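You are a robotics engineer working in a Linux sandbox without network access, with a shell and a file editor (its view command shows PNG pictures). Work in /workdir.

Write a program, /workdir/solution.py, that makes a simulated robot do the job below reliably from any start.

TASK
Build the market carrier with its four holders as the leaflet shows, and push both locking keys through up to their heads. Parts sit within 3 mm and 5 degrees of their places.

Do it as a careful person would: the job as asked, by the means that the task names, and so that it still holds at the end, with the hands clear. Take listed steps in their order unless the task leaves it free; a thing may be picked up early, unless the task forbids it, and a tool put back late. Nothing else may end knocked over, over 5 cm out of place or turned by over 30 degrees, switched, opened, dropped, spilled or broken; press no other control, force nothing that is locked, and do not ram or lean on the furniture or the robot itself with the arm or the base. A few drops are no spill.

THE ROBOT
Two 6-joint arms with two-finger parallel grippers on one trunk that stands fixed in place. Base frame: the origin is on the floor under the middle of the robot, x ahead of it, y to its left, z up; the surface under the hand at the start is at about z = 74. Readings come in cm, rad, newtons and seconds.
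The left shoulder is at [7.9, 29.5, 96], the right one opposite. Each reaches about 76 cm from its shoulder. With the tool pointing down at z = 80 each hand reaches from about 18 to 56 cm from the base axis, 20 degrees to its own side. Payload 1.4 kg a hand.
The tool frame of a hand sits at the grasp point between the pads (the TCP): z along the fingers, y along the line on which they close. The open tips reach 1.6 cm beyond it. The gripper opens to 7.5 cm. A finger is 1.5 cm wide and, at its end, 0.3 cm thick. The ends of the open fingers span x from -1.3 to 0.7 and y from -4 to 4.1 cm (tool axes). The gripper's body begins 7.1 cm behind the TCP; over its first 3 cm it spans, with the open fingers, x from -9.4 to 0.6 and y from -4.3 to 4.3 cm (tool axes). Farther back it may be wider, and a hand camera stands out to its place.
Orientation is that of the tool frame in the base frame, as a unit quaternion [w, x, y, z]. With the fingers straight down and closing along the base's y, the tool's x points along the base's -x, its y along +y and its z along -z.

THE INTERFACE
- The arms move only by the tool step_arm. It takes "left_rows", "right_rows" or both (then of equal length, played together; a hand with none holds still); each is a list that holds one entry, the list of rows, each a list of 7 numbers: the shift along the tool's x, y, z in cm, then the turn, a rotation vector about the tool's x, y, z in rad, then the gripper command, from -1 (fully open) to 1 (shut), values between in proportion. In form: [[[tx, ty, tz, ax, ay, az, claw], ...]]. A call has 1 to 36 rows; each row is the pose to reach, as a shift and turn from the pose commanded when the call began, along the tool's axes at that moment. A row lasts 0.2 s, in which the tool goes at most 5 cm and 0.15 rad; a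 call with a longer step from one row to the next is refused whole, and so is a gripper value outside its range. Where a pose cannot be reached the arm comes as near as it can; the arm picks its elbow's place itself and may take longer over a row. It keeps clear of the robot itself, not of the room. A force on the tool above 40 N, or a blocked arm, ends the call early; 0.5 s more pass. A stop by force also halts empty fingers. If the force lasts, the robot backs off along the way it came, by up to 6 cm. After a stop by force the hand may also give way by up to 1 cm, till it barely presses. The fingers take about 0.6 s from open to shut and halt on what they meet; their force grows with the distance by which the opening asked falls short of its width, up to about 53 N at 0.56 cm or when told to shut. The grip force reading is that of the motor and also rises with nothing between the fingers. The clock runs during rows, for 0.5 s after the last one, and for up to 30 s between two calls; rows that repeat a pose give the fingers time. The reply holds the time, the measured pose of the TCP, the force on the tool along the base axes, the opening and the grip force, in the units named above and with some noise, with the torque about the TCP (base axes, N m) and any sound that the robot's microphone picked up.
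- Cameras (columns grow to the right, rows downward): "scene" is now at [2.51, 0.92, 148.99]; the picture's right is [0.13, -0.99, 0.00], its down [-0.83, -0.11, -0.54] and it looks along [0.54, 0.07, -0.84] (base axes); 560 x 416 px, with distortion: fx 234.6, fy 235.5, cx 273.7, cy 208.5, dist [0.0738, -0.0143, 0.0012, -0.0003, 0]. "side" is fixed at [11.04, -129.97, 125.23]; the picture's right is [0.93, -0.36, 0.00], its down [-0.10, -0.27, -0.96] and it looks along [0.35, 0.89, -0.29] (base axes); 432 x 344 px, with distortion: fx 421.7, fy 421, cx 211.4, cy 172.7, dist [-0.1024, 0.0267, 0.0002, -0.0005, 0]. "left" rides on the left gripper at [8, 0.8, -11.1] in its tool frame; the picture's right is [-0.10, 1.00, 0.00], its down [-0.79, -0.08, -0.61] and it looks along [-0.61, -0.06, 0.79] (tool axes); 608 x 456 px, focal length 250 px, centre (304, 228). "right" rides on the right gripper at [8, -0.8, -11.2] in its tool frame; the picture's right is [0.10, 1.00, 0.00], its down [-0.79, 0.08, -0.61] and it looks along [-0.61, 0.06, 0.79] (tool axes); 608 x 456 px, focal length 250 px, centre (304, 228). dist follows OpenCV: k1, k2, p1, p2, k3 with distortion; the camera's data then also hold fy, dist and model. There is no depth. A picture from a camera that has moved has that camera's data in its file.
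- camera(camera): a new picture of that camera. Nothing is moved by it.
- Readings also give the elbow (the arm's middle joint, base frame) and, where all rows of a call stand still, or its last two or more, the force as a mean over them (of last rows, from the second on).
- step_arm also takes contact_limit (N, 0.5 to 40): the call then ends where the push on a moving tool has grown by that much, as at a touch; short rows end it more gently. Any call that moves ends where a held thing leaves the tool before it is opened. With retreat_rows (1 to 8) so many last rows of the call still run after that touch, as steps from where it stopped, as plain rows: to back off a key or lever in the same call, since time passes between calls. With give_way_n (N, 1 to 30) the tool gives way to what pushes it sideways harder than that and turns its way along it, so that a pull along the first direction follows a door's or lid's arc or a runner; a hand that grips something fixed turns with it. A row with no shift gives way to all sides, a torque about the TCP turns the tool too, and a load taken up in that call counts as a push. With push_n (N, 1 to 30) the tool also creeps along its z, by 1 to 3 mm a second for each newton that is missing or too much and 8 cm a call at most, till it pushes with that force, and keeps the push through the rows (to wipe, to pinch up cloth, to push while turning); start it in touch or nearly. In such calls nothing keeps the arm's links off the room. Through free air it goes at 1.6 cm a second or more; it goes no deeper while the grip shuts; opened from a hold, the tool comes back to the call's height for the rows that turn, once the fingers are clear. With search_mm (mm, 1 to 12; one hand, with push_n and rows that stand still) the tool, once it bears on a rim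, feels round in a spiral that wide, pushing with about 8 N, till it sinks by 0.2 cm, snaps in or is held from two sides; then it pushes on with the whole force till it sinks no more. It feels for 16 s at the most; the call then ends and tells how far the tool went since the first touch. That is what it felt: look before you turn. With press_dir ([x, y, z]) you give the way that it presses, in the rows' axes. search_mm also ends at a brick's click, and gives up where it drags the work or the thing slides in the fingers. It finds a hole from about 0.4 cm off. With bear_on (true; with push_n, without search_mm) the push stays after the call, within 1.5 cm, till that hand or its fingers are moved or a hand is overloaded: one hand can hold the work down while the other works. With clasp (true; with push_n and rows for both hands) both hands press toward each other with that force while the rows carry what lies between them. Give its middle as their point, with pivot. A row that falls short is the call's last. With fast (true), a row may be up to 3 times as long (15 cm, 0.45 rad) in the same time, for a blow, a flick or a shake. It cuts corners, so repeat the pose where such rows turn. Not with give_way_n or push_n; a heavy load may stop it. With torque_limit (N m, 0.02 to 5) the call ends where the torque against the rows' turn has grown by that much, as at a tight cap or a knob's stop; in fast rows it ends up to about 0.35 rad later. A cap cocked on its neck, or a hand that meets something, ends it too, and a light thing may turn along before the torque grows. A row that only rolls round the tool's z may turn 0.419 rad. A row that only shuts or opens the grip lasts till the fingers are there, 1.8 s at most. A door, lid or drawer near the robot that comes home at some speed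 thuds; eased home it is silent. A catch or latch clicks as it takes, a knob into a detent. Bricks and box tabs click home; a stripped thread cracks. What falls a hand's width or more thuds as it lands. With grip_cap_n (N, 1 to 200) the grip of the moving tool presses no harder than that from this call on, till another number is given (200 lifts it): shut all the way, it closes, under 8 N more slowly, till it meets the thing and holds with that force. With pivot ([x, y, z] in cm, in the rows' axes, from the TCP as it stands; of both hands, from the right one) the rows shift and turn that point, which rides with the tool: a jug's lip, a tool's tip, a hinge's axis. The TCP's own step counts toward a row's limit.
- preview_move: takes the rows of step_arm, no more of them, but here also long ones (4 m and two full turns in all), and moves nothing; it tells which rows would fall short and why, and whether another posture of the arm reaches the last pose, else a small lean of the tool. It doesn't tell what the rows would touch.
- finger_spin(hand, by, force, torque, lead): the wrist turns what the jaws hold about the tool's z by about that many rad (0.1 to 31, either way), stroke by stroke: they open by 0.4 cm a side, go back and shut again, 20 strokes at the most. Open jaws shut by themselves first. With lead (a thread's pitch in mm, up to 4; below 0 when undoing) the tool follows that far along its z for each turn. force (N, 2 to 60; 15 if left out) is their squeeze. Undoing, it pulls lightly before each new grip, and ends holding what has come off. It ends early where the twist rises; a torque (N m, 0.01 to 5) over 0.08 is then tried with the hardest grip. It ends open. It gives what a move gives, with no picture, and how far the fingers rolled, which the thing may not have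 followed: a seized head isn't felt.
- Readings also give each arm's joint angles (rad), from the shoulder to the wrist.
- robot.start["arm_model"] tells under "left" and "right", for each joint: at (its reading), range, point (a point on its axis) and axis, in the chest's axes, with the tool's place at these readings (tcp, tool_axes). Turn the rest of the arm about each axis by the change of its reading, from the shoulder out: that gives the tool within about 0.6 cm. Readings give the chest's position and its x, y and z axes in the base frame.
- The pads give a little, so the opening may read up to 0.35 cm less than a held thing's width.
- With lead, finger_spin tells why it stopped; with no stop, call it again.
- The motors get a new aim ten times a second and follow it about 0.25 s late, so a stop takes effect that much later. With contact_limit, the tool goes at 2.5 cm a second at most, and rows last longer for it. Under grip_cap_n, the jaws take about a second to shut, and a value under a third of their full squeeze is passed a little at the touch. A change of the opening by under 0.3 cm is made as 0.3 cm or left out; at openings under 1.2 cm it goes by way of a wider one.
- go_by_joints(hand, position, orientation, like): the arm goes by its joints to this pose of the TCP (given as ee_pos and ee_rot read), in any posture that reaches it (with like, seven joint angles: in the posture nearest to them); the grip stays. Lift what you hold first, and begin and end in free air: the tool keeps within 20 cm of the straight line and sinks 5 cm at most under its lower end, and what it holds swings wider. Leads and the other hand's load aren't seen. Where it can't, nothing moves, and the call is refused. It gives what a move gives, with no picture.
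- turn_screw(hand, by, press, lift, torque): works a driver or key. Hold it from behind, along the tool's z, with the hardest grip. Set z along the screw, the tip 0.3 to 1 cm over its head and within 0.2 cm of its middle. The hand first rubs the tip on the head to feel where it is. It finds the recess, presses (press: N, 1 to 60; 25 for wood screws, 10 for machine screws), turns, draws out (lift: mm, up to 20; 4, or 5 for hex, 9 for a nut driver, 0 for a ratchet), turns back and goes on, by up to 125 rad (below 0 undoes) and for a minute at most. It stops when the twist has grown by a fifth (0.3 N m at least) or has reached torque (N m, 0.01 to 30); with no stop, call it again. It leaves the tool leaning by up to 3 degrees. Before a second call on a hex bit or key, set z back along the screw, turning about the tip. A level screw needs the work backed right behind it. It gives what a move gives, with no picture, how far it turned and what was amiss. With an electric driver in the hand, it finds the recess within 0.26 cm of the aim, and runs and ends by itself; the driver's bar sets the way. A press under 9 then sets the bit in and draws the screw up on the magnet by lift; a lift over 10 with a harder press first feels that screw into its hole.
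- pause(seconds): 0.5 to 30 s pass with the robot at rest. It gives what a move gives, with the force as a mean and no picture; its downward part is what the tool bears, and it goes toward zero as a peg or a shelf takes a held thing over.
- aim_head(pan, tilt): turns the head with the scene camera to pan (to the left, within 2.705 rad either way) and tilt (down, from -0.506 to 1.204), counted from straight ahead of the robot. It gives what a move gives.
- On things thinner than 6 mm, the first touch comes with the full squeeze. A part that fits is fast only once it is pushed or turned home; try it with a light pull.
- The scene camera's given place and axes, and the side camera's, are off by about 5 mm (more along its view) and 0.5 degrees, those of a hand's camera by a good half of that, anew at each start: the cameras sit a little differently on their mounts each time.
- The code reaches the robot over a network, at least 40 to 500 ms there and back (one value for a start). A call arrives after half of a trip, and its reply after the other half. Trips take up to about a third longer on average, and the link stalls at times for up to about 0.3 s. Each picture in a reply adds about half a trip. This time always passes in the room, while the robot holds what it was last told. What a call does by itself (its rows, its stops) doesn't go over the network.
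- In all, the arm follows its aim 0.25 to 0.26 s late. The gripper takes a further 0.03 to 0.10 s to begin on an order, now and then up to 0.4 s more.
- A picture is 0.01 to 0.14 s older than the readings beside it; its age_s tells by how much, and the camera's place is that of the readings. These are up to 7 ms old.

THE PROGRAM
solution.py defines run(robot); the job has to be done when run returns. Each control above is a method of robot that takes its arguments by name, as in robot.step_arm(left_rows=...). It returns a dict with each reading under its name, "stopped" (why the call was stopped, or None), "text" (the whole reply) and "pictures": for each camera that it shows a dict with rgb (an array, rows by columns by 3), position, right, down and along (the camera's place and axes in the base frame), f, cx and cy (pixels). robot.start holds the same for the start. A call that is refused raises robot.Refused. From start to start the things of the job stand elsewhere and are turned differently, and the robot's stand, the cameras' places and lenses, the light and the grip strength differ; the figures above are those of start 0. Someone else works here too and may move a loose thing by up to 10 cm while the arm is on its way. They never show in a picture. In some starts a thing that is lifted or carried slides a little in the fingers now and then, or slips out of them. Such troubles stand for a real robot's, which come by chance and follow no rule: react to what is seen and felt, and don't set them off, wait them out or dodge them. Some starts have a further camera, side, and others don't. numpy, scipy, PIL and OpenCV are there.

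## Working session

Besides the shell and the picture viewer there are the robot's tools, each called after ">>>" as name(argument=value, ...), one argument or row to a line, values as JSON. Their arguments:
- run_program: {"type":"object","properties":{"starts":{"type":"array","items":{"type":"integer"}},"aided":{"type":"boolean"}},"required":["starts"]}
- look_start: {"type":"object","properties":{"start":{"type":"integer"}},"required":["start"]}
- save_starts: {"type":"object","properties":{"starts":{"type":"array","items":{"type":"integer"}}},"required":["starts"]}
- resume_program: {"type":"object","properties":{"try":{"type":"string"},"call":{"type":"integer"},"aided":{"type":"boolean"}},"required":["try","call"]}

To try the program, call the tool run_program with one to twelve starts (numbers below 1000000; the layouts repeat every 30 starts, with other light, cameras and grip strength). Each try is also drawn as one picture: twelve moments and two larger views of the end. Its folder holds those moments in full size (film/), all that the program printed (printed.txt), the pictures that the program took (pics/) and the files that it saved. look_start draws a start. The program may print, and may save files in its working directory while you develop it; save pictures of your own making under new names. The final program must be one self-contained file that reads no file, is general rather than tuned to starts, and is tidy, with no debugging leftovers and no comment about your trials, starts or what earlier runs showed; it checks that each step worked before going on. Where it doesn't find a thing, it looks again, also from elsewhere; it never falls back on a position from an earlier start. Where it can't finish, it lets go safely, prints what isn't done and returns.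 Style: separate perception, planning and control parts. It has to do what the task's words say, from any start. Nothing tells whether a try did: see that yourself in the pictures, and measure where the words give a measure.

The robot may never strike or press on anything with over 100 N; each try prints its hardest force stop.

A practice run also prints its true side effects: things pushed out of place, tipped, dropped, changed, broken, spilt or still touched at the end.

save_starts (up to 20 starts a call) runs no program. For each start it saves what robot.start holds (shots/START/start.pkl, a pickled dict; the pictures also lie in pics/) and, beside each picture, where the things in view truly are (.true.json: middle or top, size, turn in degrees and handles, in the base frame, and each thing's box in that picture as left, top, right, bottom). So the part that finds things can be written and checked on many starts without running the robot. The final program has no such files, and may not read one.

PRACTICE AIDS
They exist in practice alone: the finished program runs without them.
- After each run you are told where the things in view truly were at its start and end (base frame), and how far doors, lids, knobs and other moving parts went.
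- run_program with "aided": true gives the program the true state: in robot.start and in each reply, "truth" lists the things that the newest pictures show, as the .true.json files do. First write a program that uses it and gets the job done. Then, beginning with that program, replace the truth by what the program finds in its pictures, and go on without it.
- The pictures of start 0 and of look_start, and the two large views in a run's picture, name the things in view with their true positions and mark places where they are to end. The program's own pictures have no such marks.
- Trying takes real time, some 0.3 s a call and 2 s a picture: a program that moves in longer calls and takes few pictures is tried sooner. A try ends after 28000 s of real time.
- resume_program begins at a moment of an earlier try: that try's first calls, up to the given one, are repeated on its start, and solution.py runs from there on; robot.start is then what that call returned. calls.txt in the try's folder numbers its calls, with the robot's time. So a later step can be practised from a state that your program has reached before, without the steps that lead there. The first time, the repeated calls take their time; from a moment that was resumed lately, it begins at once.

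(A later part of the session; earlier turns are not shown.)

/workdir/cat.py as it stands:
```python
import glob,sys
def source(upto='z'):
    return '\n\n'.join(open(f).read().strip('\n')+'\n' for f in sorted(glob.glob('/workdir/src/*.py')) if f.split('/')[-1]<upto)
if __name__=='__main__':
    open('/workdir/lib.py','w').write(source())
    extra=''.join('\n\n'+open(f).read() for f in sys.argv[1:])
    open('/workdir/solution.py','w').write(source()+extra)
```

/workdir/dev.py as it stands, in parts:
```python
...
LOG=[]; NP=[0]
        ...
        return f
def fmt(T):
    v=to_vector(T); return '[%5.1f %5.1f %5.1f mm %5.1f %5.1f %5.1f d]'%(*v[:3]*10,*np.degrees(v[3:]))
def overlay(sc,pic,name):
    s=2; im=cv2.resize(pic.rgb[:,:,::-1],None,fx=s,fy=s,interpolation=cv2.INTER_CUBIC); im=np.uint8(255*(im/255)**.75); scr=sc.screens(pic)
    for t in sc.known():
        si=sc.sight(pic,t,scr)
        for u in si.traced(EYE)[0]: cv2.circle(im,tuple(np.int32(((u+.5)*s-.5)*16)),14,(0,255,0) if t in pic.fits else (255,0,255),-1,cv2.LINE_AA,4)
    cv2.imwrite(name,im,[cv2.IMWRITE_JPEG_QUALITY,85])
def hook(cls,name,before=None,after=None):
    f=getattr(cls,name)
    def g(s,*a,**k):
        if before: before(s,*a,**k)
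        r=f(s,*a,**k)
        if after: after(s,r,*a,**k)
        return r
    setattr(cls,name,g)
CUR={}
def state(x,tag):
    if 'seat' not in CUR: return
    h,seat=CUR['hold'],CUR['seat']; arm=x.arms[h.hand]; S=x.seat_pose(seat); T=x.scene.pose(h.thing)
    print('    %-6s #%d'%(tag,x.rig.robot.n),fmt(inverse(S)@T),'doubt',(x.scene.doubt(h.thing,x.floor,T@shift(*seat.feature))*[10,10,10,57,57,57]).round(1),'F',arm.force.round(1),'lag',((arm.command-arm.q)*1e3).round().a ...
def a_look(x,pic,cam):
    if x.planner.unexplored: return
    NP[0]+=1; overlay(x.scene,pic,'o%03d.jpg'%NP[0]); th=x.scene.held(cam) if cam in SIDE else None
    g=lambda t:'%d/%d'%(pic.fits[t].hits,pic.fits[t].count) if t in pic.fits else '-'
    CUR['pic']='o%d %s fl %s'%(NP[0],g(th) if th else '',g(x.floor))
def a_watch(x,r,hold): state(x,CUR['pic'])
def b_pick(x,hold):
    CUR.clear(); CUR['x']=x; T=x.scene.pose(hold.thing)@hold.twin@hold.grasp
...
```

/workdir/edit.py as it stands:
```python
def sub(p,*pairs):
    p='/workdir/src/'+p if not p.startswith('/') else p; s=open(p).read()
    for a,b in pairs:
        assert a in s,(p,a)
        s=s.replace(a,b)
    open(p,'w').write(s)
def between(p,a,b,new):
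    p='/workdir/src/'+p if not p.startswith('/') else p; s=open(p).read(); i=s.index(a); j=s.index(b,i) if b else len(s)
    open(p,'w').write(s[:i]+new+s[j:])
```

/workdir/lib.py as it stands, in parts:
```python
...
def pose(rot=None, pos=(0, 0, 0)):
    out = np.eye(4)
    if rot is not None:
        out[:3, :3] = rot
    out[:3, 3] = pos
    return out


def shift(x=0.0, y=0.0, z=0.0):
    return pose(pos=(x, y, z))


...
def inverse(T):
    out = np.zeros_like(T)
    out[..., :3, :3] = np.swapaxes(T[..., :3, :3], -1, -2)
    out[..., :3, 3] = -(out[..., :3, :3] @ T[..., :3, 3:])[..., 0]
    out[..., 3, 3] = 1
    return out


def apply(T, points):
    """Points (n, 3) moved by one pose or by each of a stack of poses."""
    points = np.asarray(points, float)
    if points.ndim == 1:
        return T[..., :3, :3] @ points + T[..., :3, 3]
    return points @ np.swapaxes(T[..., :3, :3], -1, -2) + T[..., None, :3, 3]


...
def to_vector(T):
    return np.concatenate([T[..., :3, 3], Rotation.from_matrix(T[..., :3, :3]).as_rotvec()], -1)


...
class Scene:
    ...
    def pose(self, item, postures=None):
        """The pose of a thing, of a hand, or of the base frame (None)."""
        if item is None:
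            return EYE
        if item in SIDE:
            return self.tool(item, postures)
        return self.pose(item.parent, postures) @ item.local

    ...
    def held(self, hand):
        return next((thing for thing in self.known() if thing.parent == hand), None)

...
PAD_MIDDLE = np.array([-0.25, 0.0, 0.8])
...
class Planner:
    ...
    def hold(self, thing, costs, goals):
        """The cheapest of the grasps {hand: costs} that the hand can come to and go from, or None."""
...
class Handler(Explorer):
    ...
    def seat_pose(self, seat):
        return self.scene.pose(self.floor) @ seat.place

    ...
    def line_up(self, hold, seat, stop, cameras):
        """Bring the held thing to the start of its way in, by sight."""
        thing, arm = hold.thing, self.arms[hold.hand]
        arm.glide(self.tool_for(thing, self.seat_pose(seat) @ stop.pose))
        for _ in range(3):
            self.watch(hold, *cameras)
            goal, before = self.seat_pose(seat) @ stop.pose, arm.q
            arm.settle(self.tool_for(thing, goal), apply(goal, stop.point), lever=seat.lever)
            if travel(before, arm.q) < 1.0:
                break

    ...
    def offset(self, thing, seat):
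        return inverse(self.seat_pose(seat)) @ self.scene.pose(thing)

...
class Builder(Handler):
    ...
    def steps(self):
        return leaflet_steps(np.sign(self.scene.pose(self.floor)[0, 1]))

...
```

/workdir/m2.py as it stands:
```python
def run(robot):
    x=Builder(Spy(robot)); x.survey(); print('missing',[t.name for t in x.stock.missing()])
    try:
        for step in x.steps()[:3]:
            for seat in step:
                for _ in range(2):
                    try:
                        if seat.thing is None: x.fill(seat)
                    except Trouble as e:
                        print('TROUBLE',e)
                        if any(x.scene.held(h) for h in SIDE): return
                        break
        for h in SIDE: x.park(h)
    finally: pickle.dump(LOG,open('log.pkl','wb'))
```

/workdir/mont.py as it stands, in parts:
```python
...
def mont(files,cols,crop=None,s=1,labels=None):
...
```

```bash
cd /workdir && cat src/c1_kit.py src/d1_scene.py src/d3_stock.py
```

```text
def span(x0, x1, y0, y1, z0, z1):
    """A box as (pose, half sizes) from its bounds."""
    low, high = np.array([x0, y0, z0], float), np.array([x1, y1, z1], float)
    return pose(pos=(low + high) / 2), (high - low) / 2


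def box_around(corners):
    return span(*np.c_[corners.min(0), corners.max(0)].ravel())


def box_solid(boxes):
    return Solid([apply(T, cuboid(*map(both, half))) for T, half in boxes])


def spread_out(points, count):
    """Indices of so many of the points, each as far as can be from those before it."""
    distances = np.linalg.norm(points - points.mean(0), axis=1)
    chosen = [distances.argmin()]
    distances = np.full(len(points), np.inf)
    for _ in range(min(count, len(points)) - 1):
        distances = np.minimum(distances, np.linalg.norm(points - points[chosen[-1]], axis=1))
        chosen.append(distances.argmax())
    return np.array(chosen)


HALF_TURN = turn(2, np.pi)
ON_SIDE, ON_HEAD, ON_END = turn(0, np.pi / 2), turn(0, np.pi), turn(1, -np.pi / 2)


class Shape(Solid):
    """A kind of part: its edges to see it by, and its bulk to keep clear of.

    A part stands on z = 0 of its own frame. Falls are the other ways in which it can lie.
    """

    def __init__(self, pieces, falls=(), boxes=None, twins=(EYE, HALF_TURN)):
        super().__init__(pieces)
        self.twins = twins
        self.boxes = boxes or [box_around(self.corners)]
        self.edges, self.directions = self.creases(min(0.45, self.radius / 14))
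        picks = np.random.default_rng(0).uniform(self.low, self.high, (3000, 3))
        depths = self.distance(picks)
        self.weight = 0.006 * np.prod(self.high - self.low) * (depths < 0).mean()
        inner = picks[depths < 0.5 * depths.min()]
        self.inner = inner[spread_out(inner, 30)]
        outline = self.edges[spread_out(self.edges, int(8 * self.radius) + 20)]
        self.spheres = np.c_[outline, np.full(len(outline), 0.15)]
        self.rests = [self.laid(T) for T in (EYE, *falls)]
        self.stable = [T for T in self.rests if self.steadiness(T) > 0.13]

    def laid(self, T):
        """The pose T, lifted so that the part touches z = 0."""
        return shift(z=-apply(T, self.corners)[:, 2].min()) @ T

    def steadiness(self, T):
        """The half width of the foot on which the part stands in the pose T, over the height of its middle."""
        corners = apply(T, self.corners)
        return np.ptp(corners[corners[:, 2] < 0.05, :2], axis=0).min() / 2 / apply(T, self.middle)[2]

    def at_rest(self, T, level):
        """The pose nearest to T in which the part rests on a surface at this height."""
        rest = max((r @ twin for r in self.rests for twin in self.twins), key=lambda r: r[2, :3] @ T[2, :3])
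        out = turn(2, heading(T @ inverse(rest)), (0, 0, level)) @ rest
        out[:2, 3] += (apply(T, self.middle) - apply(out, self.middle))[:2]
        return out


CORNERS = list(itertools.product((-1, 1), (-1, 1)))
FLOOR_TOP, SEAT_U, SEAT_V, MORTISE_U, GROOVE_V = 1.8, 5.6, 5.0, 11.8, 9.4
RACK_SLOT_STEP, RACK_CARD = 4.2, (-14.8, 6.3, 1.4)


def floor_pieces():
    grooves = [(both(10.675), both(0.425, k * GROOVE_V), (1.0, 3)) for k in (-1, 0, 1)]
    sockets = [(both(1.535, i * SEAT_U), both(1.535, j * SEAT_V), (0.75, 3)) for i, j in CORNERS]
    mortises = [(both(0.735, i * MORTISE_U), both(1.53), (0.5, 3)) for i in (-1, 1)]
    return carved((both(13.7), both(10.8), (0, FLOOR_TOP)), grooves + sockets + mortises)


def rack_pieces():
    slots = [(both(10.78), both(0.475, k * RACK_SLOT_STEP), (1.0, 3)) for k in range(4)]
    mortises = [(both(1.58, x), both(0.78, -5.6), (1.2, 3)) for x in (-4.0, 6.1)]
    card = (both(0.16, RACK_CARD[0]), both(3.15, RACK_CARD[1]), (RACK_CARD[2], 3))
    return carved(((-16.5, 12.1), (-7.8, 14.6), (0, 2.4)), slots + mortises + [card])


def holder_half(z):
    """Outer half length and half width of a holder at this height."""
    return np.array([3.53 + 0.081 * z, 3.09 + 0.061 * z])


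def holder_pieces():
    """Four tapering walls, each with a notch in its top and bottom edge."""
    wall, top, pieces = 0.71, 15.8, []
    for axis, inset, notches in [(1, 0.0, [(1.7, 1.2, 2.95, 0.0), (2.66, 14.5, 4.19, top)]),
                                 (0, wall, [(0.9, 1.5, 2.2, 0.0), (1.65, 14.7, 2.98, top)])]:
        def end(z):
            return holder_half(z)[1 - axis] - inset, z

        outlines = [[(k * end(z)[0], z) for k in (-1, 1) for _, z, _, _ in notches]]
        outlines += [[(k * s, z) for s, z in [(s0, z0), end(z0), end(z1), (s1, z1)]]
                     for k in (-1, 1) for s0, z0, s1, z1 in notches]
        for side, outline in itertools.product((-1, 1), outlines):
            corners = np.array([(side * (holder_half(z)[axis] - d), s, z) for s, z in outline for d in (0, wall)])
            pieces.append(corners[:, [axis, 1 - axis, 2]])
    return pieces


def upright_pieces():
    tenon = carved((both(0.7), both(1.0), (19.0, 22.38)), [(both(1), both(0.44), both(0.45, 21.1))])
    return [cuboid(both(0.7), both(1.5), (0, 1.22)), cuboid(both(0.7), both(2.3), (1.22, 19.0)),
            *tenon, frustum((0.7, 1.0), 22.38, (0.5, 0.8), 22.7)]


def key_pieces():
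    return [cuboid((-1.95, 0), both(0.8), (0, 1.8)), cuboid((0, 2.45), both(0.4), (0, 0.8)),
            np.vstack([cuboid([2.45], both(0.4), (0, 0.8)), cuboid([2.85], both(0.25), both(0.25, 0.4))])]


def bar_pieces():
    holes = [(both(0.755, i * MORTISE_U), both(1.05), (-1, 3)) for i in (-1, 1)]
    return carved((both(14.3), both(1.7), (0, 1.6)), holes + [(both(3.05), both(0.137), (0.6, 3))])


FLOOR = Shape(floor_pieces())
RACK = Shape(rack_pieces(), twins=(EYE,))
BLOCK = Shape([cuboid(both(1.5), both(1.5), (0, 1.0)), cuboid(both(2.65), both(2.2), (1.0, 2.84)),
               frustum((2.65, 2.2), 2.84, (2.4, 1.95), 3.2)], [ON_HEAD, ON_SIDE, ON_END])
LONG = Shape(carved((both(10.6), both(0.375), (0, 4.8)), [(both(0.45), both(1), (2.8, 6))]), [ON_SIDE, ON_HEAD])
CROSS = Shape(carved((both(10.7), both(0.37), (0, 4.0)),
                     [(both(0.45, k * GROOVE_V), both(1), (-1, 2.0)) for k in (-1, 0, 1)]), [ON_SIDE, ON_HEAD])
HOLDER = Shape(holder_pieces(), [turn(0, np.pi / 2 - 0.061), turn(1, np.pi / 2 - 0.081), ON_HEAD],
               [span(-a, a, -b, b, z - 3.95, z) for z in (3.95, 7.9, 11.85, 15.8) for a, b in [holder_half(z)]])
UPRIGHT = Shape(upright_pieces(), [ON_END, ON_SIDE],
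                [span(-0.7, 0.7, -2.3, 2.3, 0, 19.0), span(-0.7, 0.7, -1.0, 1.0, 19.0, 22.7)])
BAR = Shape(bar_pieces(), [ON_HEAD, ON_SIDE])
KEY = Shape(key_pieces(), [ON_SIDE, inverse(ON_SIDE), ON_HEAD, ON_END],
            [span(-1.95, 0, -0.8, 0.8, 0, 1.8), span(0, 2.85, -0.4, 0.4, 0, 0.8)], twins=(EYE,))
CARD = Shape([cuboid(both(3.0), both(0.1), (0, 5.0))], [ON_SIDE])

TABLE_HALF = np.array([35.0, 55.0])
TABLE = Shape([cuboid(*map(both, TABLE_HALF), (-0.3, 0))])
LEAFLET = Shape([np.vstack([cuboid((x, x + 0.15), both(21.2), [z]) for x, z in ((0, 0.35), (15.1, 26.55))])],
                boxes=[(turn(1, 0.523, (7.9, 0, 13.3)), np.array([1.0, 22.0, 16.0])), span(5, 19, -22, 22, 0, 9)])

# What stands in the rack at the start, and where.
RACK_LOAD = [(CROSS, shift(0, 0, 1.0)), *[(LONG, shift(0, k * RACK_SLOT_STEP, 1.0)) for k in (1, 2, 3)],
             (CARD, turn(2, -np.pi / 2, RACK_CARD))]
FULL_RACK = Shape(RACK.pieces + [apply(T, c) for shape, T in RACK_LOAD[:4] for c in shape.pieces], twins=(EYE,))

# The robot's own bulk.
TRUNK = [span(-16, 16.2, -42.5, 42.5, 79, 85.7), span(0, 12.5, 24, 36, 85, 101),
         span(0, 12.5, -36, -24, 85, 101), span(-5, 4, -4.5, 4.5, 85, 160)]
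LIMB_BOXES = [[span(-5, 5, -5, 5, 0, 31.5)], [span(-10.5, -1.5, -4.6, 4.6, -3, 29)],
              [span(-10.5, 4, -4, 4, -3, 11.5)],
              [span(-9.6, 1, -6.5, 6.5, -11, -4), span(-4, 1, -5.3, 5.3, -4, 1.7),
               span(-7.6, -1.2, -3.2, 3.2, -17, -11), span(-1.2, 11.2, -2.2, 2.2, -14.4, -10)]]
TRUNK_SOLID = box_solid(TRUNK[:3])
LIMB_SOLIDS = [box_solid(boxes) for boxes in LIMB_BOXES[:3]]
PALM_SOLID = box_solid([span(-9.6, 0.8, -5.2, 5.2, -11, -6.4), LIMB_BOXES[3][2]])
CAMERA_SOLID = box_solid(LIMB_BOXES[3][3:])
FINGER_SOLIDS = {side: Solid([np.vstack([cuboid((back - 0.1, 0.65), (0, side * thick), [z + 0.2 * (z > 1.2) - 0.6 * (z < -6)])
                                         for z, back, thick in FINGER_OUTLINE[[i, j]]])
                              for i, j in ((0, 3), (3, 5), (5, 7), (7, 8))]) for side in (-1, 1)}
# ======================================================================================
# Perception: one estimate of arms, cameras and parts together
# ======================================================================================

TABLE_TOP = 74.0


def lying(slide, spin):
    """Spreads of a thing that lies flat on something and is this uncertain in place and heading."""
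    return np.array([slide, slide, 0.015, 0.002, 0.002, spin])


IN_RACK = np.array([0.1, 0.08, 0.02, 0.03, 0.03, 0.006])


class Thing:
    """A part. It rides on its parent: a hand, another thing, or None for the table."""

    def __init__(self, name, shape, slot):
        self.name, self.shape, self.slot = name, shape, slot
        self.parent = self.local = None
        self.seen = self.missed = 0

    @property
    def known(self):
        return self.local is not None


class Scene:
    """A Kalman filter over the errors of both arms, the head camera and every part's pose."""

    SLOTS = {"left": slice(0, 36), "right": slice(36, 72), "scene": slice(72, 78)}
    SPREAD = np.r_[ArmModel.SPREAD, ArmModel.SPREAD, 0.5, 0.5, 0.9, [0.009] * 3, np.zeros(6 * 20)]

    def __init__(self, seats, postures):
        self.arms = {hand: ArmModel(hand, seats[hand]) for hand in SIDE}
        self.head = np.zeros(6)
        self.postures = dict(postures)
        self.things, self.furniture = [], []
        self.rng = np.random.default_rng(1)
        self.covariance = np.diag(self.SPREAD ** 2)

    # ---- where things are, and how that depends on the errors

    def tool(self, hand, postures=None):
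        return self.arms[hand].tool(*(postures or self.postures)[hand][:2])

    def pose(self, item, postures=None):
        """The pose of a thing, of a hand, or of the base frame (None)."""
        if item is None:
            return EYE
        if item in SIDE:
            return self.tool(item, postures)
        return self.pose(item.parent, postures) @ item.local

    def sensitivity(self, item, postures=None):
        """The motion, in the base frame, of a thing or hand for each of the errors."""
        out = np.zeros((6, len(self.covariance)))
        if item in SIDE:
            out[:, self.SLOTS[item]] = self.arms[item].sensitivity(*(postures or self.postures)[item][:2])
        elif item is not None:
            out = self.sensitivity(item.parent, postures)
            out[:, item.slot] = adjoint(self.pose(item, postures))
        return out

    def camera(self, picture):
        if picture.camera in SIDE:
            return self.tool(picture.camera, picture.postures) @ self.arms[picture.camera].seat()
        return picture.given @ from_vector(self.head)

    def camera_sensitivity(self, picture):
        slot, in_hand = self.SLOTS[picture.camera], picture.camera in SIDE
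        out = self.sensitivity(picture.camera if in_hand else None, picture.postures)
        out[:, slot][:, ArmModel.SEAT if in_hand else slice(6)] = adjoint(self.camera(picture))
        return out

    def doubt(self, item, other, T):
        """Spreads of one item's pose against another's, at the pose T and along its axes."""
        rows = adjoint(inverse(T)) @ (self.sensitivity(item) - self.sensitivity(other))
        return np.sqrt(np.diag(rows @ self.covariance @ rows.T))

    def known(self, shape=None):
        return [t for t in self.things if t.known and shape in (None, t.shape)]

    def held(self, hand):
        return next((thing for thing in self.known() if thing.parent == hand), None)

    def robot_screens(self, picture):
        """The robot's own parts that can stand before a camera."""
        out = [(TRUNK_SOLID, EYE, 0.3)]
        for hand, (q, drive, gap) in picture.postures.items():
            *limbs, tool = self.arms[hand].links(q, drive)
            own = hand == picture.camera
            out += [(solid, T, 0.0) for solid, T in zip(LIMB_SOLIDS, limbs)]
            out += [(FINGER_SOLIDS[side], tool @ shift(y=side * gap / 2), 0.13 if own else 0.3) for side in (-1, 1)]
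            out += [(PALM_SOLID, tool, 0.0)] + ([] if own else [(CAMERA_SOLID, tool, 0.0)])
        return out

    def screens(self, picture):
        """For each known thing, and for the robot and the furniture under None: what it may hide."""
        out = {thing: [(thing.shape, self.pose(thing, picture.postures), -0.01)] for thing in self.known()}
        return {None: self.robot_screens(picture) + self.furniture, **out}

    # ---- changes

    def add(self, name, shape):
        first = 78 + 6 * len(self.things)
        self.things.append(Thing(name, shape, slice(first, first + 6)))
        return self.things[-1]

    def put(self, thing, parent, T, spreads, axes=None):
        """Start afresh on a thing: it rides on the parent, at the pose T in the base frame."""
        thing.parent, thing.local = parent, inverse(self.pose(parent)) @ T
        thing.seen = thing.missed = 0
        self.covariance[thing.slot] = self.covariance[:, thing.slot] = 0
        self.loosen(thing, spreads, axes)

    def loosen(self, thing, spreads, axes=None):
        """Allow for a motion of the thing with these spreads, about its origin and the base's axes unless others are given."""
        T = self.pose(thing)
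        rows = adjoint(inverse(T) @ (shift(*T[:3, 3]) if axes is None else axes)) * spreads
        self.covariance[thing.slot, thing.slot] += rows @ rows.T

    def moved(self, postures):
        """The arms now stand so; their drift is forgotten as far as they have gone."""
        for hand, (q, _, _) in postures.items():
            before = self.postures[hand][0]
            kept = np.exp(-np.abs(q - before) / 0.1 - travel(q, before) / 40)
            drift = np.arange(len(self.covariance))[self.SLOTS[hand]][ArmModel.DRIFT]
            self.arms[hand].errors[ArmModel.DRIFT] *= kept
            self.covariance[drift] *= kept[:, None]
            self.covariance[:, drift] *= kept
            self.covariance[drift, drift] += (1 - kept ** 2) * ArmModel.SPREAD[ArmModel.DRIFT] ** 2
        self.postures = dict(postures)

    def correct(self, change):
        for hand, arm in self.arms.items():
            arm.errors += change[self.SLOTS[hand]]
        self.head += change[self.SLOTS["scene"]]
        for thing in self.known():
            thing.local = thing.local @ from_vector(change[thing.slot])

    # ---- pictures

    def sight(self, picture, thing, screens):
        others = [s for owner, group in screens.items() if owner is not thing for s in group]
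        return Sight(picture, self.camera(picture), thing.shape, self.pose(thing, picture.postures), others)

    def observe(self, picture, things=None):
        """Learn from a picture, and note in it the fits of the things that it showed."""
        screens = self.screens(picture)
        sights = {thing: self.sight(picture, thing, screens) for thing in things or self.known()}
        fits = {}
        for thing in sorted(sights, key=lambda t: -len(sights[t])):
            sight = sights[thing]
            if len(sight) < 12:
                break
            fit = self.match(sight, thing)
            if fit and self.shifted(sight, fit) > 5:
                screens = self.screens(picture)
                sights = {t: self.sight(picture, t, screens) for t in sights}
                fit = self.match(sights[thing], thing) if len(sights[thing]) >= 12 else None
            if fit:
                fits[thing] = fit
                thing.seen, thing.missed = thing.seen + 1, 0
            elif len(sight) >= 25:
                thing.missed += 1
        picture.pose, picture.fits = self.camera(picture), fits

    def review(self, pictures):
        """Learn everything anew from these pictures, starting from the present estimate."""
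        now = self.postures
        self.covariance = np.diag(self.SPREAD ** 2)
        for thing in self.known():
            self.loosen(thing, IN_RACK if thing.parent else lying(0.3, 0.3 / thing.shape.radius))
        for picture in pictures:
            self.moved(picture.postures)
            self.observe(picture)
        self.moved(now)

    @staticmethod
    def shifted(sight, fit):
        """How many pixels the fit moved the edges."""
        return np.linalg.norm(sight.traced(from_vector(fit.motion))[0] - sight.traced(EYE)[0], axis=1).mean()

    def match(self, sight, thing):
        """Fit one thing to a picture and, if it is there, update the estimate; a long step moves the mean only."""
        picture = sight.picture
        T = self.pose(thing, picture.postures)
        sight.relative = inverse(self.camera(picture)) @ T
        rows = adjoint(inverse(T)) @ (self.sensitivity(thing, picture.postures) - self.camera_sensitivity(picture))
        middle = adjoint(shift(*sight.points.mean(0)))
        blur = np.linalg.norm(apply(sight.relative, sight.points.mean(0))) / picture.focal[0]
        noise = middle * np.r_[[0.01 + 0.12 * blur] * 3, [0.0008 + 0.12 * blur / thing.shape.radius] * 3]
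        expected = rows @ self.covariance @ rows.T + noise @ noise.T
        fit = Fit([sight], expected, self.rng)
        if fit.share < 0.42 + 2 / len(sight) or fit.bare > 0.25 or fit.surprise > 45:
            return None
        gain = self.covariance @ rows.T @ fit.prior
        self.correct(gain @ fit.motion)
        if self.shifted(sight, fit) <= 5:
            self.covariance -= gain @ (expected - np.linalg.inv(fit.prior + fit.information)) @ gain.T
            self.covariance = (self.covariance + self.covariance.T) / 2
        return fit
# ======================================================================================
# Perception: taking stock of the kit
# ======================================================================================

LOOSE_KIT = [("holder", HOLDER, 4), ("upright", UPRIGHT, 2), ("handle bar", BAR, 1),
             ("seat block", BLOCK, 4), ("locking key", KEY, 2)]
NAMES = {LONG: "long divider", CROSS: "cross divider", CARD: "stall card", RACK: "rack", FLOOR: "carrier floor",
         **{shape: name for name, shape, _ in LOOSE_KIT}}


class Stock:
    """The kit's parts in the scene, and the table and the leaflet as far as they are known."""

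    def __init__(self, scene):
        self.scene = scene
        self.floor, self.rack = (scene.add(NAMES[shape], shape) for shape in (FLOOR, RACK))
        self.racked = [scene.add(NAMES[shape], shape) for shape, _ in RACK_LOAD]
        for name, shape, count in LOOSE_KIT:
            for _ in range(count):
                scene.add(name, shape)
        self.table = self.leaflet = None

    def missing(self, shape=None):
        return [t for t in self.scene.things if not t.known and shape in (None, t.shape)]

    def finder(self, pictures):
        middle = self.table if self.table is not None else self.scene.pose(self.floor)[:2, 3] + (8, -1)
        return Finder(self.scene, pictures, np.c_[middle - TABLE_HALF, middle + TABLE_HALF])

    def find_floor(self, picture):
        for T in Finder(self.scene, [picture], ((15, 90), (-45, 45))).find(FLOOR, FLOOR.rests):
            self.scene.put(self.floor, None, FLOOR.at_rest(T, TABLE_TOP), lying(1.0, 0.03))
            self.scene.observe(picture)
            break
        return self.floor.known

    def find_furniture(self, pictures):
        """The table lies about the floor, and the leaflet stands behind it."""
        finder, (x, y) = self.finder(pictures), self.scene.pose(self.floor)[:2, 3]
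        self.table = finder.fit(TABLE, shift(x + 8, y - 1, TABLE_TOP), np.array([2, 2, 0.1, 0.002, 0.002, 0.005]))[0][:2, 3]
        self.leaflet = finder.fit(LEAFLET, shift(x + 16.5, y, TABLE_TOP), np.array([2, 5, 0.3, 0.005, 0.02, 0.12]))[0]
        self.scene.furniture = [(LEAFLET, self.leaflet, 0.3)]

    def find_rack(self, finder):
        for T in finder.find(FULL_RACK, FULL_RACK.rests):
            T = RACK.at_rest(T, TABLE_TOP)
            self.scene.put(self.rack, None, T, lying(0.3, 0.02))
            for thing, (_, place) in zip(self.racked, RACK_LOAD):
                self.scene.put(thing, self.rack, T @ place, IN_RACK, T @ place)
            for thing in (self.rack, *self.racked):
                finder.admit(thing)
            break

    def find_loose(self, finder, shape, rests):
        wanted = self.missing(shape)
        for thing, T in zip(wanted, finder.find(shape, rests) if wanted else ()):
            self.scene.put(thing, None, shape.at_rest(T, TABLE_TOP), lying(0.3, 0.3 / shape.radius))
            finder.admit(thing)

    def take(self, pictures):
        """Find what is missing, the large parts first: they bring the pictures into line for the small ones."""
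        for shapes in ((RACK, HOLDER, UPRIGHT, BAR), (HOLDER, UPRIGHT, BAR, BLOCK, KEY)):
            finder = self.finder(pictures)
            for shape in shapes:
                if shape is not RACK:
                    self.find_loose(finder, shape, shape.rests[:1])
                elif not self.rack.known:
                    self.find_rack(finder)
            self.scene.review(pictures)
```

```bash
cd /workdir && cat src/a_geometry.py src/b_arm.py && cat p1.py
```

```text
"""Builds the market carrier from its kit with two arms and their cameras.

Lengths are in cm and angles in rad. Poses are 4 x 4 matrices in the base frame.
The sections are: geometry, the arm's model, the parts' shapes, perception, planning,
control, and the job itself.
"""
import contextlib
import dataclasses
import functools
import itertools

import cv2
import numpy as np
from scipy.spatial import ConvexHull
from scipy.spatial.transform import Rotation

# ======================================================================================
# Geometry
# ======================================================================================

EYE = np.eye(4)
UP = np.array([0.0, 0.0, 1.0])


def pose(rot=None, pos=(0, 0, 0)):
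    out = np.eye(4)
    if rot is not None:
        out[:3, :3] = rot
    out[:3, 3] = pos
    return out


def shift(x=0.0, y=0.0, z=0.0):
    return pose(pos=(x, y, z))


def turn(axis, angle, pos=(0, 0, 0)):
    """Pose(s) at pos, turned by angle about coordinate axis 0, 1 or 2."""
    angle = np.asarray(angle, float)
    out = np.zeros(angle.shape + (4, 4))
    i, j = (axis + 1) % 3, (axis + 2) % 3
    out[..., axis, axis] = out[..., 3, 3] = 1
    out[..., i, i] = out[..., j, j] = np.cos(angle)
    out[..., j, i] = np.sin(angle)
    out[..., i, j] = -out[..., j, i]
    out[..., :3, 3] = pos
    return out


def inverse(T):
    out = np.zeros_like(T)
    out[..., :3, :3] = np.swapaxes(T[..., :3, :3], -1, -2)
    out[..., :3, 3] = -(out[..., :3, :3] @ T[..., :3, 3:])[..., 0]
    out[..., 3, 3] = 1
    return out


def apply(T, points):
    """Points (n, 3) moved by one pose or by each of a stack of poses."""
    points = np.asarray(points, float)
    if points.ndim == 1:
        return T[..., :3, :3] @ points + T[..., :3, 3]
    return points @ np.swapaxes(T[..., :3, :3], -1, -2) + T[..., None, :3, 3]


def from_vector(v):
    """Pose(s) from a shift and a rotation vector."""
    v = np.asarray(v, float)
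    out = turn(2, np.zeros(v.shape[:-1]), v[..., :3])
    out[..., :3, :3] = Rotation.from_rotvec(v[..., 3:]).as_matrix()
    return out


def to_vector(T):
    return np.concatenate([T[..., :3, 3], Rotation.from_matrix(T[..., :3, :3]).as_rotvec()], -1)


def separation(A, B):
    """Distance and angle between two poses."""
    v = to_vector(inverse(A) @ B)
    return np.linalg.norm(v[:3]), np.linalg.norm(v[3:])


def blend(A, B, t):
    return A @ from_vector(np.multiply.outer(t, to_vector(inverse(A) @ B)))


def lines(stops, step):
    """Poses about a step apart on straight lines through the stops, from beyond the first."""
    out = []
    for A, B in zip(stops, stops[1:]):
        distance, angle = separation(A, B)
        count = int(max(distance, 15 * angle) / step) + 1
        out += list(blend(A, B, np.arange(1, count + 1) / count))
    return np.array(out)


def adjoint(T):
    """Maps a small motion given in the axes of T to the outer frame."""
    out = np.zeros((6, 6))
    out[:3, :3] = out[3:, 3:] = T[:3, :3]
    out[:3, 3:] = np.cross(T[:3, 3], T[:3, :3], axisb=0, axisc=0)
    return out


def unit(v):
    v = np.asarray(v, float)
    return v / (np.linalg.norm(v, axis=-1, keepdims=True) + 1e-12)


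def heading(T):
    return np.arctan2(T[1, 0], T[0, 0])


def wrap(angle, period=2 * np.pi):
    return (angle + period / 2) % period - period / 2


# ======================================================================================
# The arm's model
# ======================================================================================

SIDE = {"left": 1, "right": -1}
OTHER = {"left": "right", "right": "left"}
Q_LOW = np.array([-2.583, -1.536, 0.40, -1.536, 0.035, -2.059])
Q_HIGH = np.array([3.019, 2.059, 3.054, 1.536, 3.107, 2.059])
FULL_GAP = 7.5
TOOL_DOWN = pose(np.diag([-1.0, 1.0, -1.0]))


def link_poses(side, q):
    """Nominal poses of upper arm, forearm, wrist and tool for joint angles (..., 6)."""
    q = np.asarray(q, float)
    upper = turn(2, -side * q[..., 0], (6, 30 * side, 96)) @ turn(1, q[..., 1], (2, 0, 0))
    fore = upper @ turn(1, q[..., 2], (0, 0, 26.4))
    wrist = fore @ turn(1, q[..., 3], (-6, 0, 24.5))
    tool = (wrist @ turn(0, -side * (q[..., 4] - np.pi / 2), (0, 0, 7.4))
            @ turn(2, -side * q[..., 5]) @ shift(4.4, 0, 16.65))
    return upper, fore, wrist, tool


def joint_angles(side, T):
    """Nominal joint angles for tool poses (..., 4, 4); NaN where out of reach."""
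    w = apply(T, (-4.4, 0, -16.65)) - (6, 30 * side, 96)
    azimuth = np.arctan2(w[..., 1], w[..., 0])
    local = turn(2, -azimuth) @ T
    pitch = (np.arctan2(local[..., 0, 2], local[..., 2, 2]) + 0.5) % (2 * np.pi) - 0.5
    swing = np.arcsin(np.clip(-local[..., 1, 2], -1, 1))
    out = np.hypot(w[..., 0], w[..., 1]) - 2 - 7.4 * np.sin(pitch)
    up = w[..., 2] - 7.4 * np.cos(pitch)
    a, b, crank = 26.4, np.hypot(24.5, 6), np.arctan2(6, 24.5)
    cosine = (out ** 2 + up ** 2 - a * a - b * b) / (2 * a * b)
    bend = np.arccos(np.where(np.abs(cosine) <= 1, cosine, np.nan))
    shoulder = np.arctan2(out, up) - np.arctan2(b * np.sin(bend), a + b * np.cos(bend))
    rest = turn(0, -swing) @ turn(1, -pitch) @ local
    roll = np.arctan2(rest[..., 1, 0], rest[..., 0, 0])
    return np.stack([-side * azimuth, shoulder, bend + crank, pitch - shoulder - bend - crank,
                     np.pi / 2 - side * swing, -side * roll], -1)


def limit_margin(q):
    """How far the joints are from their nearest end; negative where out of reach."""
    return np.nan_to_num(np.minimum(q - Q_LOW, Q_HIGH - q).min(-1), nan=-1.0)


LEVERS = np.array([55.0, 55.0, 45.0, 28.0, 22.0, 14.0])


def travel(a, b):
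    """About how far (cm) the hand's outermost points go between two postures."""
    return np.linalg.norm((np.asarray(b) - a) * LEVERS, axis=-1)


def gravity_torques(q):
    """Approximate torques (N m) that the arm's weight puts on its joints."""
    pitch = q[..., 1] + q[..., 2] + q[..., 3]
    swing = q[..., 4] - np.pi / 2
    wrist = (0.95 + 0.45 * np.cos(swing)) * np.sin(pitch)
    elbow = wrist + 4.6 * np.sin(q[..., 1] + q[..., 2] - 0.27)
    shoulder = elbow + 8.0 * np.sin(q[..., 1])
    zero = np.zeros_like(pitch)
    return np.stack([zero, shoulder, elbow, wrist, 0.45 * np.sin(swing) * np.cos(pitch), zero], -1)


class ArmModel:
    """Where an arm truly is for given motor angles.

    The errors are the place of its foot, the joints' zeros, their sag under load, their
    play, the camera's seat on the hand, and a small rest that drifts with the posture.
    Perception estimates them as the work goes on.
    """

    FOOT, ZERO, SAG, PLAY, SEAT, DRIFT = (slice(i, i + 6) for i in range(0, 36, 6))
    SPREAD = np.r_[0.7, 0.7, 0.5, 0.012, 0.016, 0.003,
                   0.015, 0.015, 0.015, 0.03, 0.035, 0.06,
                   1e-6, 0.002, 0.002, 0.012, 0.015, 1e-6,
                   [0.001] * 6,
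                   0.25, 0.25, 0.25, 0.004, 0.004, 0.004,
                   0.0014, 0.0012, 0.0014, 0.0016, 0.0016, 0.0018]

    def __init__(self, hand, camera_seat):
        self.side = SIDE[hand]
        self.nominal_seat = camera_seat
        self.base = shift(6, 30 * self.side, 90)
        self.errors = np.zeros(36)
        self.errors[self.PLAY] = (-0.002, -0.001, 0, 0, 0, 0)

    def foot(self):
        return self.base @ from_vector(self.errors[self.FOOT]) @ inverse(self.base)

    def bend(self, q):
        return self.errors[self.ZERO] + self.errors[self.DRIFT] + self.errors[self.SAG] * gravity_torques(q)

    def seat(self):
        """The camera's pose in the tool frame."""
        return self.nominal_seat @ from_vector(self.errors[self.SEAT])

    def links(self, q, drive=0.0):
        """True link poses; drive is the side, -1 to 1, on which each joint's play is taken up."""
        foot = self.foot()
        return [foot @ T for T in link_poses(self.side, q + self.bend(q) + self.errors[self.PLAY] * drive)]

    def tool(self, q, drive=0.0):
        return self.links(q, drive)[3]

    def solve(self, T, drive=0.0):
        """Motor angles that put the tool truly at T."""
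        q = joint_angles(self.side, inverse(self.foot()) @ T)
        return q - self.bend(q - self.bend(q)) - self.errors[self.PLAY] * drive

    def twists(self, q):
        """The tool's motion in the base frame (rows) for each joint's (columns)."""
        return to_vector(self.tool(q + 1e-5 * np.eye(6)) @ inverse(self.tool(q))).T * 1e5

    def sensitivity(self, q, drive):
        """The tool's motion in the base frame (rows) for each of the errors (columns)."""
        joints = self.twists(q)
        return np.hstack([adjoint(self.base), joints, joints * gravity_torques(q), joints * drive,
                          np.zeros((6, 6)), joints])


# A finger's outline: at each z of the tool, the x of its back edge and its thickness.
FINGER_OUTLINE = np.array([(1.42, -0.9, 0.36), (1.0, -1.1, 0.42), (0.5, -1.35, 0.5),
                           (-0.1, -1.7, 0.66), (-0.9, -2.2, 0.9), (-1.9, -2.8, 1.3),
                           (-3.1, -3.8, 1.8), (-4.5, -5.6, 2.3), (-6.1, -8.9, 2.6)])


def finger_spheres():
    """Spheres (x, y, z, radius) that fill the +y finger, with its pad at y = 0."""
    out = []
    for z, back, thick in FINGER_OUTLINE:
        radius = thick / 2
        first, last = 0.65 - radius, back + radius - 0.1
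        for x in np.linspace(first, last, int((first - last) / max(1.3 * radius, 0.4)) + 2):
            out.append((x, radius, z, radius))
    return np.array(out)


FINGER = finger_spheres()
PALM = np.array([(x, y, -8.3, 1.7) for x in (-0.9, -3.2, -5.6, -7.9) for y in (-3.2, -1.1, 1.1, 3.2)]
                + [(-4.4, 0, z, 3.3) for z in (-11.5, -14, -16.5)]
                + [(-7.3, y, -10.6, 1.7) for y in (-1.5, 1.5)]
                + [(x, 0, -12.0, 1.0) for x in (0, 1.6, 3.2, 4.8, 6.4)]
                + [(8.9, 0, -12.2, 2.4)])
LIMB_SPHERES = [np.array([(0, 0, z, 4.6) for z in (12, 17, 22)] + [(0, 0, 26.4, 5.6)]),
                np.array([(-6, 0, z, 3.7) for z in (2, 6, 10, 14, 18, 21)] + [(-6, 0, 24.5, 4.8)]),
                np.array([(0, 0, 7.4, 3.7), (-6.5, 0, 7.4, 4.2), (-4, 0, 3, 4.0)])]


def hand_spheres(gap):
    """Spheres of the hand in the tool frame, the fingers first."""
    finger = FINGER + (0, gap / 2, 0, 0)
    return np.vstack([finger, finger * (1, -1, 1, 1), PALM])


# planning-only check on a surveyed scene
from s2 import *
import os
def scene_of(n):
    f=f'v/scene{n}.pkl'
    if not os.path.exists(f):
        sc,st,pics,d=replay(n)
        pickle.dump(dict(seats=d['seats'],poses=[sc.pose(t) for t in sc.things],table=st.table,leaflet=st.leaflet),open(f,'wb'))
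    d=pickle.load(open(f,'rb'))
    sc=Scene(d['seats'],{h:(PARKED,np.zeros(6),0) for h in SIDE}); st=Stock(sc)
    for t,T in zip(sc.things,d['poses']): sc.put(t,None,T,lying(.1,.01))
    st.table,st.leaflet=d['table'],d['leaflet']
    pl=Planner(sc); pl.room=surroundings(st.table)+[(st.leaflet@T,h) for T,h in LEAFLET.boxes]; pl.unexplored=[]
    return sc,st,pl
def gdesc(h,T):
    t=T@h.grasp; return '%s c%.2f w%.1f at%s z%s'%(h.hand[0],h.cost,h.width,apply(h.grasp,PAD_MIDDLE).round(1),t[:3,2].round(1))
if __name__=='__main__':
  for n in sys.argv[1:]:
    sc,st,pl=scene_of(int(n)); F=sc.pose(st.floor); print(n,desc(F))
    for step in leaflet_steps(np.sign(F[0,1])):
        for seat in step:
            t0=time.time(); T=F@seat.place; things=[t for t in sc.known(seat.shape) if t.parent is not st.floor]
            give={h:pl.giving(h,things[0],seat,T) for h in SIDE}
            holds=[h for t in things for h in [pl.direct(t,seat,T,give)] if h]
            if holds: h=min(holds,key=lambda h:h.cost); txt=gdesc(h,T); th=h.thing
            else:
                th=things[0]
                try: h,spot=pl.by_way_of_table(th,give); txt='VIA '+desc(spot)+gdesc(h,spot)
                except Trouble as e: txt=str(e)
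            print('  %-13s %s give %s direct %d %s %.1fs'%(th.name,seat.place[:2,3].round(),[int((g<9).sum()) for g in give.values()],len(holds),txt,time.time()-t0))
            sc.put(th,st.floor,T,SEATED)
```

```bash
cd /workdir && cat > e.py <<'EOF'
from edit import sub, between
between('/workdir/dev.py','CUR={}',None,'''CUR={}
def fmt(T):
    v=to_vector(T); return '[%.1f %.1f %.1f|%.1f %.1f %.1f]'%(*v[:3]*10,*np.degrees(v[3:]))
def state(x,tag,force=False):
    if 'seat' not in CUR: return
    h,seat=CUR['hold'],CUR['seat']; arm=x.arms[h.hand]
    print('    %s #%d'%(tag,x.rig.robot.n),fmt(x.offset(h.thing,seat)),'F%s'%arm.force.round() if force else '')
def a_look(x,pic,cam):
    if x.planner.unexplored: return
    NP[0]+=1; overlay(x.scene,pic,'o%03d.jpg'%NP[0]); th=x.scene.held('left') or x.scene.held('right') or (CUR['hold'].thing if 'hold' in CUR else None)
    g=lambda t:'%d/%d'%(pic.fits[t].hits,pic.fits[t].count) if t in pic.fits else '-'
    CUR['pic']='o%d%s %s fl %s'%(NP[0],cam[0],g(th) if th else '',g(x.floor))
    state(x,CUR['pic'])
def b_pick(x,hold):
    CUR.clear(); CUR['x']=x; T=x.scene.pose(hold.thing)@hold.twin@hold.grasp
    print('PICK #%d t%.0f'%(x.rig.robot.n,x.rig.robot.t),hold.thing.name,T[:3,3].round(1),hold.hand,'c%.2f w%.1f'%(hold.cost,hold.width),apply(hold.grasp,PAD_MIDDLE).round(1),'z',T[:3,2].round(1))
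def a_pick(x,r,hold): print('    held',fmt(inverse(shift(*PAD_MIDDLE))@hold.thing.local@hold.grasp@shift(*PAD_MIDDLE)),'gap',x.arms[hold.hand].gap,CUR.get('pic'))
def b_insert(x,hold,seat): CUR.update(hold=hold,seat=seat); print('  INSERT',seat.place[:3,3].round(1),'z',(x.seat_pose(seat)@hold.grasp)[:3,2].round(1))
def a_insert(x,r,hold,seat):
    tr=x.rig.robot.truth or []
    m=apply(x.scene.pose(hold.thing),hold.thing.shape.middle); c=[t for t in tr if np.linalg.norm(m-t['centre'])<2.5 and t['name'].split()[-1]==hold.thing.name.split()[-1]]
    print('    END',r,*((c[0]['centre'],c[0]['yaw'],c[0]['tilt'],c[0]['foot_top_z']) if c else ()))
    CUR.pop('seat')
hook(Explorer,'look',after=a_look); hook(Handler,'pick',b_pick,a_pick); hook(Handler,'insert',b_insert,a_insert)
hook(Handler,'work_in',lambda x,*a:state(x,'start'),lambda x,*a:state(x,'worked',True))
def a_play(arm,r,*a,**k): LOG.append((arm.rig.robot.n,arm.hand,arm.command,arm.q,arm.way,arm.force,arm.gap,getattr(arm.rig.scene.held(arm.hand),'name',None)))
hook(Arm,'play',after=a_play)
''')
sub('/workdir/p1.py',('Planner(sc)','Planner(sc,None)'))
sub('/workdir/m2.py',('x.steps()[:3]','x.steps()'),('range(2)','range(3)'),("                        break\n",""))
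EOF
python3 e.py && python3 cat.py dev.py m2.py && python3 -c "import solution" && echo ok
```

```text
ok
```

>>> run_program(
  starts=[12],
  aided=true,
)

```text
start 12: the program ran to its end; ended at 168 s after 70 calls; force stops 0; side effects: cr block0 is still touched; picture: runs/020_start12/film.png
truly, at the start (base frame, cm): carrier floor middle [46.0, 5.8, 74.9], turned -90.0 degrees; long divider middle [43.4, -12.0, 77.4], turned 0.0 degrees; long divider middle [43.4, -16.2, 77.4], turned 0.0 degrees; long divider middle [43.4, -20.4, 77.4], turned 0.0 degrees; cross divider middle [43.5, -24.6, 77.0], turned 0.0 degrees; carrier upright middle [36.4, -37.9, 85.3], turned -81.0 degrees; locking key middle [27.1, 42.3, 74.9], turned 162.0 degrees; carrier upright middle [58.2, -38.4, 85.3], turned -146.0 degrees; locking key middle [23.0, -12.4, 74.9], turned -53.0 degrees; handle bar middle [30.6, 6.5, 74.8], turned -90.0 degrees; stall card middle [28.6, -18.4, 77.9], turned -90.0 degrees; seat block middle [31.2, 54.1, 75.6], turned 29.0 degrees; market holder middle [39.0, 40.9, 81.9], turned 6.0 degrees; seat block middle [23.9, 22.7, 75.6], turned -121.0 degrees; market holder middle [41.7, 29.1, 81.9], turned 0.0 degrees; seat block middle [49.1, 47.0, 75.6], turned 119.0 degrees
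truly, at the end (base frame, cm): carrier floor middle [46.0, 5.8, 74.9], turned -90.0 degrees; long divider middle [43.4, -12.0, 77.4], turned 0.0 degrees; long divider middle [43.4, -16.2, 77.4], turned 0.0 degrees; long divider middle [43.4, -20.4, 77.4], turned 0.0 degrees; cross divider middle [43.5, -24.6, 77.0], turned 0.0 degrees; carrier upright middle [36.4, -37.9, 85.3], turned -81.0 degrees; locking key middle [27.1, 42.3, 74.9], turned 162.0 degrees; carrier upright middle [58.2, -38.4, 85.3], turned -146.0 degrees; locking key middle [23.0, -12.4, 74.9], turned -53.0 degrees; handle bar middle [30.6, 6.5, 74.8], turned -90.0 degrees; stall card middle [28.6, -18.4, 77.9], turned -90.0 degrees; seat block middle [49.4, -0.6, 79.1], turned -90.0 degrees; market holder middle [39.0, 40.9, 81.9], turned 6.0 degrees; seat block middle [23.9, 22.7, 75.6], turned -121.0 degrees; market holder middle [41.7, 29.1, 81.9], turned 0.0 degrees; seat block middle [49.1, 47.0, 75.6], turned 119.0 degrees
missing []
PICK #36 t102 seat block [29.9 53.9 77. ] left c1.57 w4.4 [-0.   0.   2.4] z [ 0.4  0.2 -0.9]
    held [1.1 0.2 -1.0|0.2 -0.0 0.2] gap 4.3 o2l 87/102 fl -
  INSERT [-5.6 -5.   0.8] z [ 0.  -0.5 -0.9]
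    o3l 85/101 fl 319/349 #47 [4.9 4.4 25.1|0.8 -0.9 0.4] 
    o4r 60/77 fl 317/382 #48 [5.2 4.3 25.3|0.8 -0.9 0.5] 
    o5l 85/102 fl 170/343 #50 [2.5 5.3 15.9|6.2 -5.8 0.2] 
    o6r - fl 303/374 #51 [2.5 5.4 15.9|6.2 -5.9 0.2] 
    o7l 48/104 fl 155/338 #57 [3.6 5.7 14.7|3.7 -3.0 1.4] 
    o8r - fl 306/378 #58 [3.6 5.7 14.7|3.7 -3.1 1.4] 
    o9l 46/106 fl - #64 [2.1 1.2 16.1|3.3 -4.9 0.9] 
    o10r 43/86 fl 318/381 #65 [2.4 1.0 16.6|3.3 -4.8 0.9] 
    start #70 [4.4 4.2 15.4|3.8 -5.0 0.2] 
TROUBLE a pose is out of the left arm's reach
```

```bash
cd /workdir && ls runs/020_start12 | head -40; cat mont.py; grep -n "" runs/020_start12/calls.txt | sed -n 45,72p | cut -c1-150
```

```text
calls.txt
film
film.png
log.pkl
o001.jpg
o002.jpg
o003.jpg
o004.jpg
o005.jpg
o006.jpg
o007.jpg
o008.jpg
o009.jpg
o010.jpg
pics
printed.txt
solution.py
import sys,cv2,numpy as np
def mont(files,cols,crop=None,s=1,labels=None):
    ims=[]
    for i,f in enumerate(files):
        im=cv2.imread(f) if isinstance(f,str) else f
        if crop: im=im[crop[1]:crop[3],crop[0]:crop[2]]
        im=cv2.resize(im,None,fx=s,fy=s,interpolation=cv2.INTER_CUBIC if s>=1 else cv2.INTER_AREA)
        if labels: cv2.putText(im,str(labels[i]),(5,18),0,0.6,(0,255,255),2)
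        ims.append(im)
    h=max(i.shape[0] for i in ims); w=max(i.shape[1] for i in ims)
    ims=[cv2.copyMakeBorder(i,0,h-i.shape[0],0,w-i.shape[1],0) for i in ims]
    while len(ims)%cols: ims.append(np.zeros_like(ims[0]))
    return np.vstack([np.hstack(ims[i:i+cols]) for i in range(0,len(ims),cols)])
45:45 140.3 s step_arm
46:46 147.4 s step_arm
47:47 147.5 s camera
48:48 148.0 s camera
49:49 149.9 s step_arm
50:50 150.1 s camera
51:51 150.6 s camera
52:52 151.9 s step_arm
53:53 153.0 s step_arm
54:54 154.0 s step_arm
55:55 155.1 s step_arm
56:56 156.2 s step_arm
57:57 156.3 s camera
58:58 156.8 s camera
59:59 158.2 s step_arm
60:60 159.2 s step_arm
61:61 160.2 s step_arm
62:62 161.3 s step_arm
63:63 162.3 s step_arm
64:64 162.4 s camera
65:65 162.9 s camera
66:66 164.2 s step_arm
67:67 165.3 s step_arm
68:68 166.3 s step_arm
69:69 167.4 s step_arm
70:70 168.4 s step_arm
```

```bash
cd /workdir && python3 -c "
from mont import *
cv2.imwrite('v/a.jpg',mont(['runs/020_start12/o%03d.jpg'%i for i in (3,4,5,6)],2,s=0.62,labels=[3,4,5,6]))"
```

```text
(no output)
```

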